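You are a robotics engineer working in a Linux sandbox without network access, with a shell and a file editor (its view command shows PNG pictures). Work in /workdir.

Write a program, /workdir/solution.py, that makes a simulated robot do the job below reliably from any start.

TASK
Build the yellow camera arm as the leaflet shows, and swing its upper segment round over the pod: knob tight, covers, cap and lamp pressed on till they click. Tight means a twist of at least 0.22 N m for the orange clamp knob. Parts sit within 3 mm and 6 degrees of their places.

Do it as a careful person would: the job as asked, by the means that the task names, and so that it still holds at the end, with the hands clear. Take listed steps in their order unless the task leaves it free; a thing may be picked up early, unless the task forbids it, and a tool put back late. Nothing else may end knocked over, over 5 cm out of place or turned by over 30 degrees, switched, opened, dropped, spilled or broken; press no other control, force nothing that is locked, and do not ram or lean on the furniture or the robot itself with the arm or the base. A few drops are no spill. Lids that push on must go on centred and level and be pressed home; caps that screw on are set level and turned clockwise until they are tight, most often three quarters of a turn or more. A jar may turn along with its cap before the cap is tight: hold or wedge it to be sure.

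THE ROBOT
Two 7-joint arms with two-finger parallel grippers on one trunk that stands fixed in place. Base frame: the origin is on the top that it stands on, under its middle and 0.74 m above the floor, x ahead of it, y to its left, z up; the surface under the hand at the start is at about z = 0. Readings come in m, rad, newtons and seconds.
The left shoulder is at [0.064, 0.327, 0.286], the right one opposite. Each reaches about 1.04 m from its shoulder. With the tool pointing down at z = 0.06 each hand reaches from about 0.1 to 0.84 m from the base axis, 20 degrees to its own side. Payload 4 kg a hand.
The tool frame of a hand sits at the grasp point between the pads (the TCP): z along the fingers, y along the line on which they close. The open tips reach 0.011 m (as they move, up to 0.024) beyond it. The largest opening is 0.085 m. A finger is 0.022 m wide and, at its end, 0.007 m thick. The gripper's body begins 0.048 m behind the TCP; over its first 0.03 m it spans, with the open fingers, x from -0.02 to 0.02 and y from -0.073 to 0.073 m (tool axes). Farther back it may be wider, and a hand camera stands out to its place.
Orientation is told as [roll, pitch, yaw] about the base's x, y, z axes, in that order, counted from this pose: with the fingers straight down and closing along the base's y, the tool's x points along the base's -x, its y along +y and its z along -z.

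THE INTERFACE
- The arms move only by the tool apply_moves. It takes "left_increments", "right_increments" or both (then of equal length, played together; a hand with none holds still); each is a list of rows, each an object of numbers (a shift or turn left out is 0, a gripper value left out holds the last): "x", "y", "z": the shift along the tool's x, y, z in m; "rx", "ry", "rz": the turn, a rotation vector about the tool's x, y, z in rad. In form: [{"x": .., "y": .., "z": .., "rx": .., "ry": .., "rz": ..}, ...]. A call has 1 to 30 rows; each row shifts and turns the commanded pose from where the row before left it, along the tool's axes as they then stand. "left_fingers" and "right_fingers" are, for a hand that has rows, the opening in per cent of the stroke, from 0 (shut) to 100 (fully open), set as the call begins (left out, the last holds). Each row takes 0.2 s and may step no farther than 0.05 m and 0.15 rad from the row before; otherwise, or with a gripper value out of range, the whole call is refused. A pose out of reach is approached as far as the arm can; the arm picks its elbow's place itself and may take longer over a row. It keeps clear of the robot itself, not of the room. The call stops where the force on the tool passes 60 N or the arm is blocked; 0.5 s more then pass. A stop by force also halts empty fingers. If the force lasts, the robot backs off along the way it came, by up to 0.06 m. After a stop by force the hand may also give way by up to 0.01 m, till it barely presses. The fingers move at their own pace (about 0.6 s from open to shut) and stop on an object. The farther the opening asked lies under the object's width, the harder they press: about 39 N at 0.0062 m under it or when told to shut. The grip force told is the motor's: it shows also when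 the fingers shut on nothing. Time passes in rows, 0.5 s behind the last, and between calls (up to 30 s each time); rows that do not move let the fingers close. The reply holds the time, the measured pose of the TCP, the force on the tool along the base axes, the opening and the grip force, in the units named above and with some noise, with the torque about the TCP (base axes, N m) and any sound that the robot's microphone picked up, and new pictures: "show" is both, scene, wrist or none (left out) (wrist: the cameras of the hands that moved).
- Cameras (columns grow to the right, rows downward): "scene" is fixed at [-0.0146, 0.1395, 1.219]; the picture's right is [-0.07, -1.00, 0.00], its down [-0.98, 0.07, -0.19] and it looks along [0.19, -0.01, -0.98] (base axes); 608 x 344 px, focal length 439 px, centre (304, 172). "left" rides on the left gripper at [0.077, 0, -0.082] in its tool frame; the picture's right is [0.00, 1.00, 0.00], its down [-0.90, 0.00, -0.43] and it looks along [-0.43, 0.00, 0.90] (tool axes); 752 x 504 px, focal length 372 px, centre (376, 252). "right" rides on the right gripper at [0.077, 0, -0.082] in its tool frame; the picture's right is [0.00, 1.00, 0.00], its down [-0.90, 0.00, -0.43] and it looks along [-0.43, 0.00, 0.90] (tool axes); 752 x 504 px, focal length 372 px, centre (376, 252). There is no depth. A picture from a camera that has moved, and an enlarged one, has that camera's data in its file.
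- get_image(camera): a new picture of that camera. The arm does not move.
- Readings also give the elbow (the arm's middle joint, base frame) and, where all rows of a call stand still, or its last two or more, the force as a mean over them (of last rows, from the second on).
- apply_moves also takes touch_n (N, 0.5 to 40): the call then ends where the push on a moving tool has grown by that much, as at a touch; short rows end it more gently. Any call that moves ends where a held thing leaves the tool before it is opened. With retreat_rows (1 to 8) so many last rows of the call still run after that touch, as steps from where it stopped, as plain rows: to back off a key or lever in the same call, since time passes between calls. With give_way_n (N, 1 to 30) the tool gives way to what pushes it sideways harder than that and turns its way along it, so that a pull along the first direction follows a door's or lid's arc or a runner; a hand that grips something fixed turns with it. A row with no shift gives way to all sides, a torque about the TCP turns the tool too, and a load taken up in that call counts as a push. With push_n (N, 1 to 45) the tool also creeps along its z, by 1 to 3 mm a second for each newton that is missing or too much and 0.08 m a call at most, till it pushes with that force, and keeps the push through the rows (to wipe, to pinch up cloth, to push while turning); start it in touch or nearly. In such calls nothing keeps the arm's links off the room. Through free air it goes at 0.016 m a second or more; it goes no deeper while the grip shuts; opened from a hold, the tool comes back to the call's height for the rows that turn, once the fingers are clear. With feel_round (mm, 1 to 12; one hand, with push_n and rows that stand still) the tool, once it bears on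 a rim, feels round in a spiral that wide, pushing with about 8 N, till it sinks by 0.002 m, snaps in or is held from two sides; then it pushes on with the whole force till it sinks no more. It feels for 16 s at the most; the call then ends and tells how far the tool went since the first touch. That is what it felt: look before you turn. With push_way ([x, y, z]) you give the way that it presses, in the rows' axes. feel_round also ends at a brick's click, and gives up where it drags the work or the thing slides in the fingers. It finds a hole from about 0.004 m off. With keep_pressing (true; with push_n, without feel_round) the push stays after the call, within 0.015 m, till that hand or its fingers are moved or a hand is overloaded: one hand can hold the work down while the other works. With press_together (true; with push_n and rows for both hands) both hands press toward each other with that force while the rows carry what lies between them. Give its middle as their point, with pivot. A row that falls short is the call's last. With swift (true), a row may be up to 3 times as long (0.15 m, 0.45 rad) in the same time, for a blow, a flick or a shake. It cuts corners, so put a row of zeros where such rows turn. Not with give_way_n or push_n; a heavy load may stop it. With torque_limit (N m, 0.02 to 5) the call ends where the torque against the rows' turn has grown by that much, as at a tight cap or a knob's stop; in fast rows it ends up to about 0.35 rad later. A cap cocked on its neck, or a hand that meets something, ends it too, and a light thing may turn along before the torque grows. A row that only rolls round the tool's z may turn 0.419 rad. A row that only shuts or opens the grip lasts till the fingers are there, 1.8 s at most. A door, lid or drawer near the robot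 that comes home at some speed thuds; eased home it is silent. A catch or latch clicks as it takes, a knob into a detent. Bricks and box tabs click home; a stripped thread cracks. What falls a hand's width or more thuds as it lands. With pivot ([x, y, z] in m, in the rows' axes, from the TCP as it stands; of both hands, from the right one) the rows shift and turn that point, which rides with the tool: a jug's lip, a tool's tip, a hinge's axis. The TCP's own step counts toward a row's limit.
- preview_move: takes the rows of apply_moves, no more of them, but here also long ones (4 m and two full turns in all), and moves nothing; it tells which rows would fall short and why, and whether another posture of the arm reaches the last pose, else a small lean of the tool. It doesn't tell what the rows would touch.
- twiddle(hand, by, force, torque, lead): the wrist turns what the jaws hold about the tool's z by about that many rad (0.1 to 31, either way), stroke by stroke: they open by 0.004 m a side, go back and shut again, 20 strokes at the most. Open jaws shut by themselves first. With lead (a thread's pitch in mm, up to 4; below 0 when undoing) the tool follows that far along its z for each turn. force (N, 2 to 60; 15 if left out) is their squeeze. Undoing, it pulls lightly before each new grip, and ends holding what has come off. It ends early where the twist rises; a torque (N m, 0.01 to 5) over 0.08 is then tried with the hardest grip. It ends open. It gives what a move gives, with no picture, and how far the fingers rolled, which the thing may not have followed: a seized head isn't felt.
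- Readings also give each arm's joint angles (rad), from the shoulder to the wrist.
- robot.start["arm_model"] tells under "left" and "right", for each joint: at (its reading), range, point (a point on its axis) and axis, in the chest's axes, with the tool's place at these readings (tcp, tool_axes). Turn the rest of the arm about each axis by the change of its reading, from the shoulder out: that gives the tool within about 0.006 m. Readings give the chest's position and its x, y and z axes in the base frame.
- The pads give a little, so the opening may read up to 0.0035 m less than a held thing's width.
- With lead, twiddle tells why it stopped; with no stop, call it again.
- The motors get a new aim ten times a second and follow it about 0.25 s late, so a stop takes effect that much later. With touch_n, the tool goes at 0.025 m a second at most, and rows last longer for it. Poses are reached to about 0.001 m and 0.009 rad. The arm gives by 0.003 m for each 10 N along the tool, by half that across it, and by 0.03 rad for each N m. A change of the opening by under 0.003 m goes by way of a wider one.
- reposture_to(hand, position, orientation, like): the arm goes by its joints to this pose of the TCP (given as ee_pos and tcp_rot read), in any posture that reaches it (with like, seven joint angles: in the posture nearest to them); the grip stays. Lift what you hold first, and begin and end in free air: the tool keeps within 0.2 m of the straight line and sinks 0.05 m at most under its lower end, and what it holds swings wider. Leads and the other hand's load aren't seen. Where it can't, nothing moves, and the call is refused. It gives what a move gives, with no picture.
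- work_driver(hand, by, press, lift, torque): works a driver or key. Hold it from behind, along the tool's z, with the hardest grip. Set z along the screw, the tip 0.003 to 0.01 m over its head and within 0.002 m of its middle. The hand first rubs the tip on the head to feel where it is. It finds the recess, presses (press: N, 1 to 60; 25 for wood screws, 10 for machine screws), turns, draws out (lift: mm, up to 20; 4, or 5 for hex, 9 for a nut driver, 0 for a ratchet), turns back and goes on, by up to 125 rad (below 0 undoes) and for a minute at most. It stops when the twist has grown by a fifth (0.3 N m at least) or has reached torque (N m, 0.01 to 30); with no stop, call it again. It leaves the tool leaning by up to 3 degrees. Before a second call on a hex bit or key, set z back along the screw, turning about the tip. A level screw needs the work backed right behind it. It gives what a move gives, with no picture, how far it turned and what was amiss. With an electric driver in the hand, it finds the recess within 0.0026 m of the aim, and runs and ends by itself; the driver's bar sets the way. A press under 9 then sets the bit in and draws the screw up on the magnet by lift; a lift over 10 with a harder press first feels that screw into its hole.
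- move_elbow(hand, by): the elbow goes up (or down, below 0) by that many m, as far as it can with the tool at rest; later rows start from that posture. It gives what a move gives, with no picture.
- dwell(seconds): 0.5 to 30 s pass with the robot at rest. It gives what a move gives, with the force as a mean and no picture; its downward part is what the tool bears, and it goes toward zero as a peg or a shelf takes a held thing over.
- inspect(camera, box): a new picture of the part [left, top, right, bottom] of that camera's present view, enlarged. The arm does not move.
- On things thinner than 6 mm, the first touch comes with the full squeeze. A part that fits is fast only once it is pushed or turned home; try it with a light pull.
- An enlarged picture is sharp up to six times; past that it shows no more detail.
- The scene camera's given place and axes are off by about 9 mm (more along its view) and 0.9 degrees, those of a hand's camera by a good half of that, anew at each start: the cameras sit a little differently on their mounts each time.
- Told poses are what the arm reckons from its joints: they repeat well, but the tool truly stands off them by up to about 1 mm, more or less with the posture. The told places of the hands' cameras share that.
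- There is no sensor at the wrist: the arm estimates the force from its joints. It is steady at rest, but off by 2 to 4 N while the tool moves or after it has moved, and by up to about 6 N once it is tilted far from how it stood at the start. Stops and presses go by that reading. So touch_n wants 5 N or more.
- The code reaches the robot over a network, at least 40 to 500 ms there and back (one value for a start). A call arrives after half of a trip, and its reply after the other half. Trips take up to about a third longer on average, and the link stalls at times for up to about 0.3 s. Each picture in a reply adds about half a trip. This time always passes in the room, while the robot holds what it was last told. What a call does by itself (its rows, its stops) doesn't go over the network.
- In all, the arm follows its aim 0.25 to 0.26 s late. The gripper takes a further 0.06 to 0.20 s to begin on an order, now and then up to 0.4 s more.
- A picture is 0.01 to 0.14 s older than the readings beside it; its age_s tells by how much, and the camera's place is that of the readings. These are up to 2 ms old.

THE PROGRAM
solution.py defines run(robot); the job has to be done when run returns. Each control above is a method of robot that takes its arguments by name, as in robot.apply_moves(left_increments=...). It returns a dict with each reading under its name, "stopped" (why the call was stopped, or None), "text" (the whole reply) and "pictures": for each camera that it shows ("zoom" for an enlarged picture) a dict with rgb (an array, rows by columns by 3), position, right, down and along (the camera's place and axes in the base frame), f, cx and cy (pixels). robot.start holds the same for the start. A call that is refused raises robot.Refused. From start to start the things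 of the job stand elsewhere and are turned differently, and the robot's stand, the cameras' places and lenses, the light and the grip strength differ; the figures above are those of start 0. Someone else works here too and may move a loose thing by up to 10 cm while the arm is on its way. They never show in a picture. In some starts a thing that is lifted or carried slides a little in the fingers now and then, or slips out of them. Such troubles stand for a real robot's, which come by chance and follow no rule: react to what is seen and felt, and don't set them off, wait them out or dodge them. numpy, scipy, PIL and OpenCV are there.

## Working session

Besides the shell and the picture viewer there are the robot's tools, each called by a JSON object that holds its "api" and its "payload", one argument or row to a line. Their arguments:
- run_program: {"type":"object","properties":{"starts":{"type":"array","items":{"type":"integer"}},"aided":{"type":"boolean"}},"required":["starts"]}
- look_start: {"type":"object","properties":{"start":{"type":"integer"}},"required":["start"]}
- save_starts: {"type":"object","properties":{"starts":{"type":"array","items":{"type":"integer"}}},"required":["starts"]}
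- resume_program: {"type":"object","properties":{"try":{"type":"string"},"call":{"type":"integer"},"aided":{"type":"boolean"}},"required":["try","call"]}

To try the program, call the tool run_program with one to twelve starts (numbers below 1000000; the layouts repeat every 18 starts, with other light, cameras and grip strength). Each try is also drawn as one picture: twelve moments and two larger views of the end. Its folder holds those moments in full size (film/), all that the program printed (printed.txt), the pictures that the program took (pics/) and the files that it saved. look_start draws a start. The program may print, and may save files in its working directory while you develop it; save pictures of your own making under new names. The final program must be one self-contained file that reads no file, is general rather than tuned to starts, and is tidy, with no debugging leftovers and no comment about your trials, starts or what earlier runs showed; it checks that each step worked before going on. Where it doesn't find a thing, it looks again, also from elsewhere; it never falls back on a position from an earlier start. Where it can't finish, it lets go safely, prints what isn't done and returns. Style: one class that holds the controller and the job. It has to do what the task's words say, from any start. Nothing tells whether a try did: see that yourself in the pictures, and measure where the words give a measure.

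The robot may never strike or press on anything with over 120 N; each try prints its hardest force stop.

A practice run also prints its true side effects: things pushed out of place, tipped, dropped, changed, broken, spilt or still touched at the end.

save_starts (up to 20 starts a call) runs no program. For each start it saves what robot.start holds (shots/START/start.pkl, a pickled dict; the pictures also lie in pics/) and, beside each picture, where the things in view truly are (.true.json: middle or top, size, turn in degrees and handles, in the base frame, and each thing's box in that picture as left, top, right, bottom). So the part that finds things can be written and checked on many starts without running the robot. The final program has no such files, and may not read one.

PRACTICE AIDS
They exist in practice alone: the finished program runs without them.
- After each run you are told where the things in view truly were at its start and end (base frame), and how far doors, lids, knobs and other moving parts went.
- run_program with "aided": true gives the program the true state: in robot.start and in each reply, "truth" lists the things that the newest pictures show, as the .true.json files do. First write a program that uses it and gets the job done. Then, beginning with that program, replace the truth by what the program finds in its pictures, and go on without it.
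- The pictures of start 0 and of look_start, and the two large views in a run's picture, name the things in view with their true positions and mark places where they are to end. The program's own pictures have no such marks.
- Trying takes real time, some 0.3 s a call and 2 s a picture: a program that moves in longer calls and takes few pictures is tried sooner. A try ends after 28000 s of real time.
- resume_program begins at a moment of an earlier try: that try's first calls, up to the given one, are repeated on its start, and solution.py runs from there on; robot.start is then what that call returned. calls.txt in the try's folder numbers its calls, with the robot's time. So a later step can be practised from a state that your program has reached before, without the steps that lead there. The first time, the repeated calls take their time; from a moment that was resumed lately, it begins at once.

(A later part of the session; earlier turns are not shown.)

View /workdir/runs/015_start1/film.png

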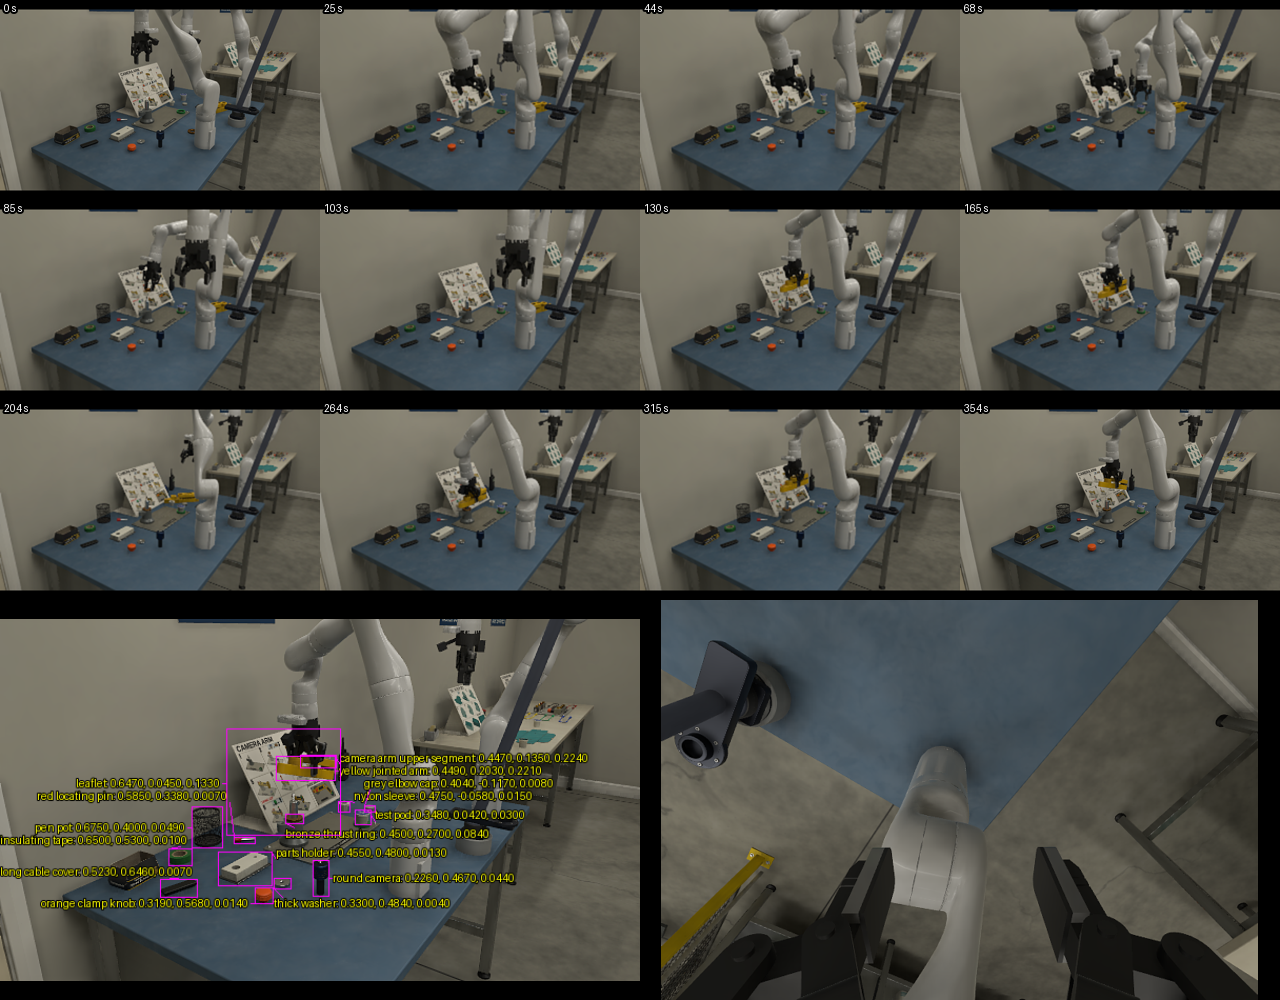

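```bash
cd /workdir/dev; wc -l src/*; cat src/10_head* src/20_shapes*
```

```text
  104 src/10_head.py
   87 src/20_shapes.py
  310 src/30_motion.py
  233 src/40_edges.py
  194 src/50_finding.py
  253 src/60_handling.py
   74 src/70_job.py
 1255 total
"""Builds the yellow camera arm of the leaflet with two arms and their hand cameras.

Poses are 4 x 4 matrices; shapes are written in mm and kept in m. The rig is the base plate with its
post: its frame stands on the bench under the post, x away from the label and y towards the lug.
"""
import functools
from types import SimpleNamespace as Record

import cv2
import numpy as np
from scipy.fft import fft2, ifft2, next_fast_len
from scipy.sparse.csgraph import dijkstra
from scipy.spatial.transform import Rotation

MM = 0.001
DEG = np.pi / 180
GRAIN = 0.2 * MM
inv = np.linalg.inv
norm = np.linalg.norm


def shift(x=0.0, y=0.0, z=0.0):
    offset = np.stack(np.broadcast_arrays(x, y, z), -1)
    pose = np.tile(np.eye(4), offset.shape[:-1] + (1, 1))
    pose[..., :3, 3] = offset
    return pose


def turn(axis, angle):
    i, j = {'x': (1, 2), 'y': (2, 0), 'z': (0, 1)}[axis]
    pose = np.tile(np.eye(4), np.shape(angle) + (1, 1))
    pose[..., i, i] = pose[..., j, j] = np.cos(angle)
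    pose[..., j, i] = np.sin(angle)
    pose[..., i, j] = -np.sin(angle)
    return pose


def motion(step):
    """The pose for a shift and a rotation vector."""
    step = np.asarray(step, float)
    pose = shift(*np.moveaxis(step[..., :3], -1, 0))
    pose[..., :3, :3] = Rotation.from_rotvec(step[..., 3:]).as_matrix()
    return pose


def step_of(pose):
    """The shift and the rotation vector of a pose."""
    return np.concatenate([pose[..., :3, 3], Rotation.from_matrix(pose[..., :3, :3]).as_rotvec()], -1)


def carry(pose, points):
    return points @ np.swapaxes(pose[..., :3, :3], -1, -2) + pose[..., None, :3, 3]


def heading(vector):
    return np.arctan2(vector[..., 1], vector[..., 0])


def fingertip(width):
    """How far the fingertips reach beyond the TCP at this opening."""
    return np.sqrt(0.0575 ** 2 - (width / 2 - 0.0055) ** 2) - 0.033


def solid(profile, at=(0, 0), core=(0, 0), taper=0.0, hollow=False):
    """A profile of (radius, height) pairs, anticlockwise, swept round a rectangle of half sides `core`.

    Along x the radius grows by `taper` for each unit of length. A hollow solid is cut out of those before it.
    """
    profile = np.reshape(profile, (-1, 2)) * MM
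    (radius, high), low = profile.max(0), profile[:, 1].min()
    section = np.zeros((int((high - low) / GRAIN) + 2, int(radius / GRAIN) + 3), np.uint8)
    cv2.fillPoly(section, [np.round((profile - (0, low)) / GRAIN).astype(int)], 1)
    return Record(profile=profile, at=np.array([*at, 0]) * MM, core=np.array(core) * MM, taper=taper, hollow=hollow,
                  radius=radius, low=low, high=high, section=section > 0)


def block(radius, low, high, bore=0, **where):
    return solid((bore, low, radius, low, radius, high, bore, high), **where)


DOWN = turn('x', np.pi)
FULLY_OPEN = 0.085
LENS = shift(0.077, 0, -0.082) @ turn('y', -25.5 * DEG) @ turn('z', 90 * DEG)

# Balls (x, y, z, radius) round the gripper: those of a finger count from its tip's inner edge.
FINGER_BALLS = MM * np.array([
    (7.5, 3.5, -3.5, 3.5), (2.5, 3.5, -3.5, 3.5), (4.5, 7, -12, 7), (4.5, 7, -21, 7), (4.5, 7, -31, 7),
    (5, 16, -42, 9), (13, 8, -45, 7), (7, 26, -51, 9), (7, 26, -64, 11)])
HAND_BALLS = MM * np.array([
    (0, 0, -69, 21), (0, 28, -72, 22), (0, -28, -72, 22), (0, 55, -76, 19), (0, -55, -76, 19),
    (0, 0, -112, 43), (0, 0, -150, 49), (84, 0, -100, 23), (55, 0, -115, 22), (60, 25, -155, 30),
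    (60, -25, -155, 30), (-40, 0, -102, 26)])
# Boxes that hide things from the hand camera: two corners, counted from a fingertip's inner edge.
GRIPPER_BOXES = MM * np.array([((-12, -0.5, -39), (12, 8, 1)), ((-9, 0, -45), (9, 15, -4)),
                               ((-20, -4, -120), (20, 35, -37)), ((-20, -50, -120), (20, 60, -56))])
RAY_STEPS = MM * np.concatenate([[1, 2], np.arange(3.5, 40, 2.5), np.arange(42, 130, 6)])
# Balls along the arm: from joint, to joint, share of the way, radius with a margin.
LINK_BALLS = np.array([
    (1, 3, 0.45, 0.065), (1, 3, 0.62, 0.065), (1, 3, 0.8, 0.07), (3, 5, 0, 0.09), (3, 5, 0.25, 0.07),
    (3, 5, 0.5, 0.06), (3, 5, 0.75, 0.065), (5, 7, 0, 0.075), (5, 7, 0.18, 0.062), (5, 7, 0.35, 0.055)])
# The robot's camera mast as rods: one end, other end, radius.
MAST = (((0, 0, 0), (0, 0, 0.045), 0.058), ((0, 0, 0), (0, 0, 0.12), 0.028),
        ((-0.125, 0, 0.1), (0.095, 0, 0.1), 0.027), ((0, 0, 0.1), (-0.19, 0, 0.78), 0.028),
        ((-0.19, 0, 0.75), (-0.15, 0, 1.05), 0.07))

FINGER = [block(4.7, 0.15, 1.65, at=(0, 18.75), core=(6.3, 14.05)),
          block(4.7, 1.65, 6.75, at=(0, 18.75), core=(6.3, 14.05)),
          block(0.3, 6.75, 13.5, at=(0, 21.4), core=(7, 15))]

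# The two segments of the yellow arm both count from the foot of its elbow, with x along the segment.
LOWER = [block(25.6, 0, 27.8, at=(85, 0), core=(85, 0)), block(20.3, 0, 27.8, at=(197.5, 0), core=(27.5, 0), taper=-0.19),
         block(20.6, 27.8, 49.6, at=(170, 0)), block(22.5, 27.8, 37), block(12.2, -1, 51, at=(170, 0), hollow=True),
         block(4.3, -1, 29, at=(225, 0), hollow=True), block(0.3, 20.5, 28, at=(85, 0), core=(39.7, 9.1), hollow=True)]
UPPER = [block(21.9, 37, 58.2, at=(59, 0), core=(59, 0), taper=-0.019), block(7.35, 58.2, 64),
         block(14.5, 36, 59, at=(118, 0), hollow=True), block(0.3, 51, 58.4, at=(60, 0), core=(27.9, 9.1), hollow=True)]
SHAPES = {
    'rig': [block(0.5, 0, 8, at=(-47.5, -95), core=(96, 178.2)), block(0.3, 8, 8.2, at=(-122, -60), core=(9.4, 64.5)),
            solid((20.5, 8, 28, 8, 28, 20, 22, 20, 20.5, 18.5), at=(-102.2, -229)),
            solid((0, 8, 43.8, 8, 43.8, 18, 30.2, 30.5, 0, 30.5)), solid((0, 30.5, 30.2, 30.5, 27.8, 80, 0, 80)),
            solid((0, 80, 12, 80, 12, 135.6, 10.1, 137.5, 0, 137.5)),
            solid((0, 137.5, 3.8, 137.5, 3.8, 161.8, 2.8, 162.8, 0, 162.8)),
            solid((4.3, 64.5, 15, 64.5, 15, 87.3, 5.8, 87.3, 4.3, 85.8), at=(0, 55)),
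            block(0.5, 65, 80, at=(0, 36), core=(10.5, 10.5))],
    'holder': [block(0.5, 0, 4, core=(67.5, 33.5)), block(0.5, 4, 26, core=(61.5, 25.5)),
               block(11, 6, 27, at=(-34, 0), hollow=True), block(5, 6, 27, at=(41, 0), hollow=True)],
    'arm': LOWER + UPPER, 'lower': LOWER, 'upper': UPPER,
    'pod': [solid((0, 0, 18.4, 0, 21.2, 36.5, 23.2, 37, 23.2, 43.2, 25.4, 43.2, 25.4, 44.6, 0, 44.6)),
            block(22.7, 44.6, 44.8)],
    'ring': [solid((12.6, 0, 25.85, 0, 25.85, 7.7, 13.5, 7.7, 12.6, 6.8))],
    'washer': [solid((4.4, 0, 19.85, 0, 19.85, 7.7, 5.3, 7.7, 4.4, 6.8))],
    'pin': [solid((0, 0, 2.5, 0, 3.8, 2.5, 3.8, 42, 7.5, 42, 7.5, 46.5, 9, 48.5, 9, 61, 8.2, 63.2, 6, 64, 0, 64))],
    'knob': [block(12.1, 0, 10), block(19.85, 10, 19.8),
             solid((0, 19.8, 19.4, 19.8, 19.4, 22.3, 18.85, 24.5, 17.3, 26.2, 15.2, 26.8, 0, 26.8))],
    'cap': [block(18, 0, 7.5), solid((0, 7.5, 18, 7.5, 18, 11, 17.6, 12.7, 16.4, 13.9, 14.8, 14.4, 0, 14.4))],
    'short': [block(0.5, 0, 5.2, core=(26.9, 7.8)), block(1.5, 5.2, 12.3, core=(29, 11.3))],
    'long': [block(0.5, 0, 5.2, core=(38.9, 7.8)), block(1.5, 5.2, 12.3, core=(41, 11.3))],
    'sleeve': [solid((10.3, 0, 13.9, 0, 13.9, 22, 20.05, 22, 20.05, 29.6, 11.8, 29.6, 10.3, 28.1))],
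    'camera': [block(10, 0, 46), solid((0, 46, 17.5, 46, 19.05, 47.5, 19.05, 79.7, 17.1, 81.7, 0, 81.7)),
               solid((0, 81.7, 6.05, 81.7, 6.05, 86.7, 5.05, 87.7, 0, 87.7))],
    'lamp': [block(12, 0, 7.5), solid((0, 7.5, 12, 7.5, 12, 20, 11.3, 23, 9.3, 25.1, 6.6, 25.9, 0, 25.9))],
}
# For each colour the ranges of hue, saturation and value, and the least share of a thing that has it.
COLOURS = {name: Record(ranges=np.reshape(figures[:6], (3, 2)).T, share=figures[6]) for names, figures in (
    ('mat', (195, 225, 0.095, 0.27, 0.2, 1, 1)), ('rig holder washer sleeve', (-60, 300, 0, 0.09, 0.55, 2, 0.7)),
    ('cap', (-60, 300, 0, 0.09, 0.5, 0.92, 0.85)), ('short long', (-60, 300, 0, 0.09, 0.15, 0.68, 0.7)),
    ('ring', (30, 43, 0.25, 1, 0.3, 2, 0.5)), ('arm', (43, 58, 0.22, 1, 0.3, 2, 0.5)),
    ('pin', (-15, 10, 0.2, 1, 0.3, 2, 0.28)), ('knob', (11, 29, 0.25, 1, 0.3, 2, 0.5)),
    ('lamp', (125, 165, 0.18, 1, 0.3, 2, 0.45)), ('pod', (220, 240, 0.25, 1, 0.3, 2, 0.25)),
    ('camera', (205, 222, 0.255, 0.6, 0.2, 0.8, 0.3))) for name in names.split()}
WHITE_BALANCE = np.array([0.99, 1, 1.03], 'f4')
# The angles from upright at which things may rest on the bench.
LEANS = {'pin': (84,), 'camera': (0, 90)}
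# Spots round the rig to look at, and a grid over the bench beside and behind the leaflet's front.
SURVEY = np.array([(0, 0.27, 0), (-0.25, 0.25, 0), (-0.22, -0.1, 0), (-0.25, -0.45, 0), (0, -0.5, 0)])
CELL = 0.004
REAR = np.stack(np.meshgrid(np.arange(-0.1, 0.3, CELL), np.arange(-0.9, 0.7, CELL), 0, indexing='ij'), -1)[:, :, 0]
PLATE = SHAPES['rig'][0]


def part(base, place, entry, width, tips, along=0, pinch=None, repeats=24, proud=0, drop=0, squeeze=8):
    """Where a part goes on its base and how it is held, from figures in mm.

    `entry` is the height above its place at which it starts to engage. The pads close across `width` with
    their tips at the height `tips`, or round the height `pinch` when the part lies on its side. `repeats`
    tells in how many turns about its axis it fits. It stands `proud` of its place till it is pressed or screwed
    home, or is let go `drop` above it. The fingers are told to shut to `squeeze` under its width.
    """
    return Record(base=base, place=shift(*np.array(place) * MM), entry=entry * MM, width=width * MM, tips=tips * MM,
                  along=along * MM, pinch=(pinch or tips + 4) * MM, proud=proud * MM, drop=drop * MM,
                  squeeze=squeeze * MM, turns=turn('z', np.arange(repeats) * 2 * np.pi / repeats))


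PARTS = {
    'pod': part('rig', (-102.2, -229, 8), entry=12, width=50, tips=25, squeeze=3.5),
    'ring': part('rig', (0, 0, 80), entry=83, width=50, tips=1.3, drop=16),
    'arm': part('rig', (0, -170, 88), entry=75, width=50.8, tips=6, along=110, repeats=1),
    'pin': part('lower', (225, 0, -14), entry=42, width=18, tips=45, pinch=58),
    'washer': part('rig', (0, 0, 138), entry=25, width=37, tips=1.3),
    'knob': part('rig', (0, 0, 146), entry=17, width=39, tips=9, pinch=16, proud=8),
    'cap': part('upper', (0, 0, 58.2), entry=6, width=36, tips=2, pinch=7, proud=1.5),
    'short': part('upper', (60, 0, 53), entry=5, width=26, tips=6.6, repeats=2, proud=1.5),
    'long': part('lower', (85, 0, 22.7), entry=5, width=26, tips=6.6, repeats=2, proud=1.5),
    'sleeve': part('upper', (118, 0, 36.2), entry=22, width=39, tips=23.3, pinch=26),
    'camera': part('sleeve', (0, 0, -16.2), entry=46, width=38, tips=55, pinch=64),
    'lamp': part('camera', (0, 0, 81.7), entry=6, width=24, tips=5, pinch=14, proud=1.5),
}
PARTS['arm'].place = PARTS['arm'].place @ turn('z', 90 * DEG)
CLICKING = ('cap', 'short', 'long', 'lamp')
SWING = 120 * DEG
PITCH = 1.25 * MM
TILTS = np.array([0, 15, -15, 30, -30, 45, -40]) * DEG
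```

```bash
cd /workdir/dev; cat src/30_motion*
```

```text
class CameraArmBuilder:
    """The controller of both arms, their eyes, and the job."""

    def __init__(self, robot):
        self.robot = robot
        self.arms = [self.describe_arm(side) for side in ('left', 'right')]
        self.poses = {}
        self.loose = {*PARTS, 'holder'}
        self.sightings = []
        self.last_seen = {}
        self.heard = ''
        self.bare = REAR[..., 0] < 0.055
        self.clutter = np.zeros(self.bare.shape)
        self.random = np.random.default_rng(0)
        self.note(robot.start)

    # ---- Talking to the robot

    def note(self, reply):
        for arm in self.arms:
            arm.q = np.array(reply[arm.side + '_joint angles'])
            arm.width, arm.grip = reply[arm.side + '_width'], reply[arm.side + '_gripper_force']
            arm.pose = shift(*reply[arm.side + '_ee_pos'])
            arm.pose[:3, :3] = Rotation.from_euler('xyz', reply[arm.side + '_tcp_rot']).as_matrix() * (-1, 1, -1)
        return reply

    def call(self, control, **arguments):
        """Runs a control, and gives up the step where a part has left the fingers."""
        reply = self.note(getattr(self.robot, control)(**arguments))
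        self.heard += str(reply.get('heard', ''))
        for arm in self.arms:
            if arm.held and (arm.grip < 1 or arm.width < PARTS[arm.held].width - 0.007):
                name, arm.held = arm.held, None
                self.poses[name] = arm.pose @ arm.hold
                self.lose(name)
                raise RuntimeError(f'the {name} slipped out of the fingers')
        return reply

    def play(self, arm, steps, opening=None, **options):
        """Plays rows of six numbers; ends early where the robot stops a call."""
        rows = [dict(zip(('x', 'y', 'z', 'rx', 'ry', 'rz'), map(float, step))) for step in steps]
        if opening is not None:
            options[arm.side + '_fingers'] = float(np.clip(100 * opening / FULLY_OPEN, 0, 100))
        for first in range(0, len(rows), 30):
            reply = self.call('apply_moves', **{arm.side + '_increments': rows[first:first + 30]}, **options)
            if reply['stopped']:
                break
        return reply

    def glide(self, arm, *targets, pace=0.04, **options):
        """Moves the tool along straight lines through these poses, by at most `pace` a row."""
        poses = [arm.pose]
        for target in targets:
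            step = step_of(inv(poses[-1]) @ target)
            count = int(max(norm(step[:3]) / pace, norm(step[3:]) / 0.14)) + 1
            poses += list(poses[-1] @ motion(np.arange(1, count + 1)[:, None] / count * step))
        poses = np.array(poses)
        return self.play(arm, step_of(inv(poses[:-1]) @ poses[1:]), **options)

    # ---- Kinematics

    def describe_arm(self, side):
        """Turns the robot's arm model back to zero joint angles, where the arm stands straight up."""
        model = self.robot.start['arm_model'][side]
        points, axes = np.array(model['point'] + [model['tcp']]), np.array(model['axis'])
        tool = np.eye(4)
        tool[:3, :3] = np.transpose(model['tool_axes'])
        for i in reversed(range(7)):
            back = Rotation.from_rotvec(-model['at'][i] * axes[i] / norm(axes[i])).as_matrix()
            points[i:] = (points[i:] - points[i]) @ back.T + points[i]
            axes[i:] = axes[i:] @ back.T
            tool[:3, :3] = back @ tool[:3, :3]
        points += self.robot.start['chest position']
        return Record(side=side, base=points[0], links=shift(*np.diff(points, axis=0).T), tool=np.round(tool),
                      sign=np.sign(axes[:, 1] + axes[:, 2]), limits=np.array(model['range']),
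                      shoulder=np.array([*points[0, :2], points[1, 2]]), lengths=np.diff(points[1::2, 2]),
                      lens=LENS, lens_support=0, first_view=None, held=None, hold=None)

    @staticmethod
    def forward(arm, q):
        """The tool's pose, the joints' places with the TCP, and the joints' axes."""
        frame = shift(*arm.base)
        places, axes = [], []
        for i in range(7):
            frame = frame @ turn('zy'[i % 2], q[..., i] * arm.sign[i])
            places.append(frame[..., :3, 3])
            axes.append(frame[..., :3, 2 - i % 2] * arm.sign[i])
            frame = frame @ arm.links[i]
        return frame @ arm.tool, np.stack(places + [frame[..., :3, 3]], -2), np.stack(axes, -2)

    def approach(self, arm, q, target, rounds, free=1.0):
        """Least joint motion towards a pose, which is also how the robot follows rows."""
        for _ in range(rounds):
            pose, places, axes = self.forward(arm, q)
            jacobian = np.concatenate([np.cross(axes, places[..., 7:, :] - places[..., :7, :]), axes], -1) * free
            twist = np.cross(pose[..., :3, :3], target[..., :3, :3], axis=-2).sum(-1) / 2
            error = np.concatenate([target[..., :3, 3] - pose[..., :3, 3], twist], -1)
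            normal = np.swapaxes(jacobian, -1, -2) @ jacobian + 1e-5 * np.eye(6)
            q = q + (jacobian @ np.linalg.solve(normal, error[..., None]))[..., 0]
        return q

    def inverse(self, arm, targets):
        """Joint angles with the elbow up for many tool poses, and how far they stay from the limits."""
        upper, fore, hand = arm.lengths
        wrist = targets[:, :3, 3] - hand * targets[:, :3, 2] - arm.shoulder
        span = norm(wrist, axis=1)
        elbow = np.arccos(np.clip((span ** 2 - upper ** 2 - fore ** 2) / (2 * upper * fore), -1, 0.999))
        lean = np.arccos(wrist[:, 2] / span) - np.arctan2(fore * np.sin(elbow), upper + fore * np.cos(elbow))
        rest = inv(turn('z', heading(wrist)) @ turn('y', lean + elbow)) @ targets @ inv(arm.tool)
        side = np.where(rest[:, 0, 2] < 0, -1, 1)
        q = np.stack([heading(wrist), lean, 0 * lean, elbow, np.arctan2(side * rest[:, 1, 2], side * rest[:, 0, 2]),
                      side * np.arccos(np.clip(rest[:, 2, 2], -1, 1)),
                      np.arctan2(side * rest[:, 2, 1], -side * rest[:, 2, 0])], -1) * arm.sign
        q = self.approach(arm, q, targets, 3, free=(np.arange(7) != 2)[:, None])
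        missed = norm(self.forward(arm, q)[0] - targets, axis=(1, 2)) > 0.003
        return q, np.where(missed, -1, self.slack(arm, q))

    @staticmethod
    def slack(arm, q):
        """The least angle to a joint limit, a stretched elbow or a straight wrist."""
        limits = np.minimum(q - arm.limits[:, 0], arm.limits[:, 1] - q).min(-1)
        return np.minimum(limits, np.minimum(q[..., 3] - 0.3, abs(q[..., 5]) - 0.25))

    # ---- Keeping clear of things

    @staticmethod
    def rod(one, other, radius):
        along = np.subtract(other, one)
        pose = shift(*np.add(one, other) / 2) @ turn('z', heading(along)) @ turn('y', np.arccos(along[2] / norm(along)))
        return pose, (0, 0, radius, norm(along) / 2)

    def obstacles(self, arm, skip, with_other):
        """Everything in the way as prisms: a pose, and half sides of the core, radius and half height."""
        prisms = [self.rod(*piece) for piece in MAST]
        prisms += [self.rod(each.shoulder * (1, 1, 0), each.shoulder + (0, 0, 0.055), 0.058) for each in self.arms]
        prisms.append(self.rod(arm.shoulder - (0, 0, 0.055), arm.shoulder + (0, 0, 0.06), 0.085))
        if with_other:
            other = self.other(arm)
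            pose, places, axes = self.forward(other, other.q)
            prisms += [self.rod(other.shoulder - 0.08 * axes[1], other.shoulder + 0.08 * axes[1], 0.058)]
            prisms += [self.rod(places[1] + 0.15 * (places[3] - places[1]), places[3], 0.065), self.rod(places[3], places[5], 0.07)]
            prisms += [self.rod(places[i] - (0, 0, 0.08), places[i] + (0, 0, 0.08), 0.085) for i in (3, 5)]
            prisms.append((pose @ shift(0.025, 0, -0.14), (0.02, 0.01, 0.07, 0.17)))
        for name, pose in self.poses.items():
            if name not in skip and name != arm.held:
                prisms += [(pose @ shift(*s.at[:2], (s.low + s.high) / 2),
                            (*s.core, s.radius + abs(s.taper) * s.core[0], (s.high - s.low) / 2))
                           for s in SHAPES[name] if not s.hollow]
        return inv([pose for pose, _ in prisms]).astype('f4'), np.array([size for _, size in prisms], 'f4')

    @staticmethod
    def hand_balls(width):
        finger = FINGER_BALLS + (0, width / 2, fingertip(width), 0)
        return np.vstack([finger * (x, y, 1, 1) for x in (1, -1) for y in (1, -1)] + [HAND_BALLS])

    @staticmethod
    def load_balls(name, hold):
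        """Balls round a held part, in the tool's frame."""
        balls = []
        for s in SHAPES[name]:
            along = np.linspace(-s.core[0], s.core[0], 1 + int(s.core[0] / 0.015))
            radius = max(s.radius + s.core[1], min((s.high - s.low) / 2, 0.012))
            heights = np.unique(np.clip([s.low + radius / 2, s.high - radius / 2], s.low, s.high))
            balls += [(*carry(hold, s.at + (x, 0, z))[0], radius) for x in along for z in heights if not s.hollow]
        return np.array(balls)

    def thing_distance(self, arm, points, skip, with_other):
        """Distance to the robot itself and to the things that are known."""
        frames, sizes = self.obstacles(arm, skip, with_other)
        x, y, z = (abs(points.astype('f4') @ frames[:, i, :3].T + frames[:, i, 3]) for i in range(3))
        radial = np.sqrt(np.maximum(x - sizes[:, 0], 0) ** 2 + np.maximum(y - sizes[:, 1], 0) ** 2) - sizes[:, 2]
        return np.sqrt((np.maximum(radial, 0) ** 2 + np.maximum(z - sizes[:, 3], 0) ** 2).min(-1))

    def room_distance(self, points):
        """Distance to the bench, the wall behind it, and the leaflet and other things that stand about."""
        distance = points[..., 2]
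        if 'rig' not in self.poses:
            return distance - 0.27
        local = carry(inv(self.poses['rig']), points)
        cells = np.clip((local - REAR[0, 0])[..., :2] / CELL + 0.5, 0, np.array(self.bare.shape) - 1).astype(int)
        slope = np.maximum((distance - 1.4 * (local[..., 0] - 0.055)) / 1.72, distance - 0.275)
        behind = np.maximum(slope, self.clutter[cells[..., 0], cells[..., 1]])
        return np.minimum(np.minimum(distance, behind), 0.285 - local[..., 0])

    def clearance(self, arm, q, width, load=None, skip=(), with_other=True):
        """The least distance of arm, hand and load from everything else, for many postures."""
        pose, places, _ = self.forward(arm, q)
        balls = self.hand_balls(width) if load is None else np.vstack([self.hand_balls(width), load])
        one, other, share = LINK_BALLS[:, 0].astype(int), LINK_BALLS[:, 1].astype(int), LINK_BALLS[:, 2:3]
        centres = np.concatenate([carry(pose, balls[:, :3]), places[:, one] * (1 - share) + places[:, other] * share], 1)
        things = self.thing_distance(arm, centres, skip, with_other)
        radii = np.concatenate([balls[:, 3], LINK_BALLS[:, 3]])
        return (np.minimum(things, self.room_distance(centres)) - radii).min(-1)

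    # ---- Travelling

    def path_is_free(self, arm, path, margin=0.02):
        """Whether a row of postures keeps its margin; near tight ends it only has to gain room."""
        load = self.load_balls(arm.held, arm.hold) if arm.held else None
        clear = self.clearance(arm, path, arm.width, load)
        tool = self.forward(arm, path)[0][:, :3, 3]
        first, last = (clear[end] + 0.15 * norm(tool - tool[end], axis=1) - 0.003 for end in (0, -1))
        return np.all(clear >= np.minimum(margin, np.minimum(first, last)))

    def line(self, arm, one, other):
        """Postures on the straight line between two, a row apart."""
        poses = self.forward(arm, np.linspace(one, other, 9))[0]
        steps = step_of(inv(poses[:-1]) @ poses[1:])
        count = 8 * max(norm(steps[:, :3], axis=1).max() / 0.042, norm(steps[:, 3:], axis=1).max() / 0.135)
        return np.linspace(one, other, int(count) + 2)

    @staticmethod
    def tucked(azimuth, roll, lean=-0.1):
        """A posture with the hand drawn in and up, pointing down."""
        return np.array([azimuth, lean, 0, 1.7, 0, np.pi - 1.7 - lean, roll])

    def route(self, arm, goal):
        """The shortest free chain of straight joint moves, over lifted and drawn-in postures."""
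        ends = np.array([arm.q, goal])
        lifted, slack = self.inverse(arm, (shift(z=[[0.05], [0.11], [0.19]]) @ self.forward(arm, ends)[0]).reshape(-1, 4, 4))
        nodes = [*ends, *lifted[slack > 0]]
        for q in ends:
            nodes += [q + share * (self.tucked(q[0], q[6]) - q) for share in (0.3, 0.6, 1)]
        for extra in (0, 25, 50):
            nodes += [self.tucked(self.random.uniform(ends[:, 0].min() - 0.5, ends[:, 0].max() + 0.5),
                                  self.random.uniform(-2.5, 2.5), self.random.uniform(-0.6, 0.3)) for _ in range(extra)]
            clear = self.clearance(arm, np.array(nodes), arm.width) > 0.015
            nodes = nodes[:2] + [q for q, free in zip(nodes[2:], clear[2:]) if free and self.slack(arm, q) > -0.2]
            cost = norm(np.array(nodes)[:, None] - nodes, axis=2) + 0.3
            free = {}
            while len(free) < 150:
                previous = dijkstra(cost, indices=1, return_predecessors=True)[1]
                if previous[0] < 0:
                    break
                chain = [0]
                while chain[-1] != 1:
                    chain.append(previous[chain[-1]])
                for leg in zip(chain, chain[1:]):
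                    if leg not in free:
                        free[leg] = self.path_is_free(arm, self.line(arm, nodes[leg[0]], nodes[leg[1]]))
                    if not free[leg]:
                        cost[leg] = cost[leg[::-1]] = 0
                        break
                else:
                    return [nodes[i] for i in chain[1:]]
        return None

    def follow(self, arm, goal):
        """One straight joint move: by rows where the elbow won't wander, else joint by joint."""
        path = self.line(arm, arm.q, goal)
        poses = self.forward(arm, path)[0]
        expected = [arm.q]
        for pose in poses[1:]:
            expected.append(self.approach(arm, expected[-1], pose, 2))
        expected = np.array(expected)
        rows_work = self.slack(arm, expected).min() > 0.02 and self.path_is_free(arm, expected, 0.015)
        drift = abs(expected[-1] - goal).max()
        if not rows_work or drift > 0.45 or self.slack(arm, expected[-1]) < min(0.25, self.slack(arm, goal) - 0.03):
            pieces = int(norm(np.diff(poses[:, :3, 3], axis=0), axis=1).sum() / 0.6) + 1
            try:
                for q in np.linspace(arm.q, goal, pieces + 1)[1:]:
                    pose = self.forward(arm, q)[0]
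                    angles = Rotation.from_matrix(pose[:3, :3] * (-1, 1, -1)).as_euler('xyz')
                    reply = self.call('reposture_to', hand=arm.side, position=pose[:3, 3].tolist(),
                                      orientation=angles.tolist(), like=q.tolist())
                    if reply['stopped']:
                        break
                return reply
            except self.robot.Refused:
                if not rows_work:
                    raise RuntimeError('the robot refuses the way') from None
                poses = self.forward(arm, self.line(arm, arm.q, goal))[0]
        return self.glide(arm, *poses[1:], pace=0.048)

    def other(self, arm):
        return self.arms[arm is self.arms[0]]

    def park(self, arm, away_from):
        """Draws an arm in and turns it away from these postures of the other one."""
        worker, now = self.other(arm), arm.q
        options = np.array([self.tucked(azimuth, roll, lean) for azimuth in np.arange(-2.7, 2.8, 0.3)
                            for lean in (-0.1, -0.45) for roll in {np.clip(now[6], -2.4, 2.4), 0}])
        options = options[self.clearance(arm, options, arm.width) > 0.03]
        costs = norm(options - now, axis=1)
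        for i in np.argsort(costs):
            if costs[i] > costs.min():
                break
            arm.q = options[i]
            room = self.clearance(worker, away_from, worker.width) - np.minimum(
                self.clearance(worker, away_from, worker.width, with_other=False), 0.08)
            costs[i] += 100 * max(0, -room.min())
        arm.q = now
        for q in self.route(arm, options[costs.argmin()]) or []:
            self.follow(arm, q)

    def travel(self, arm, goal, then=()):
        """Takes an arm to a posture; the other makes room for that and for the postures `then`."""
        needed = np.array([*np.linspace(arm.q, goal, 6)[1:], *then])
        alone = np.minimum(self.clearance(arm, needed, arm.width, with_other=False), 0.04)
        if np.any(self.clearance(arm, needed, arm.width) < alone):
            self.park(self.other(arm), needed)
        chain = self.route(arm, goal)
        if chain is None:
            raise RuntimeError(f'no free way for the {arm.side} arm')
        for q in chain:
            reply = self.follow(arm, q)
            if reply['stopped'] or norm(arm.pose - self.forward(arm, q)[0]) > 0.06:
                raise RuntimeError(f'the {arm.side} arm was held up on its way')
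```

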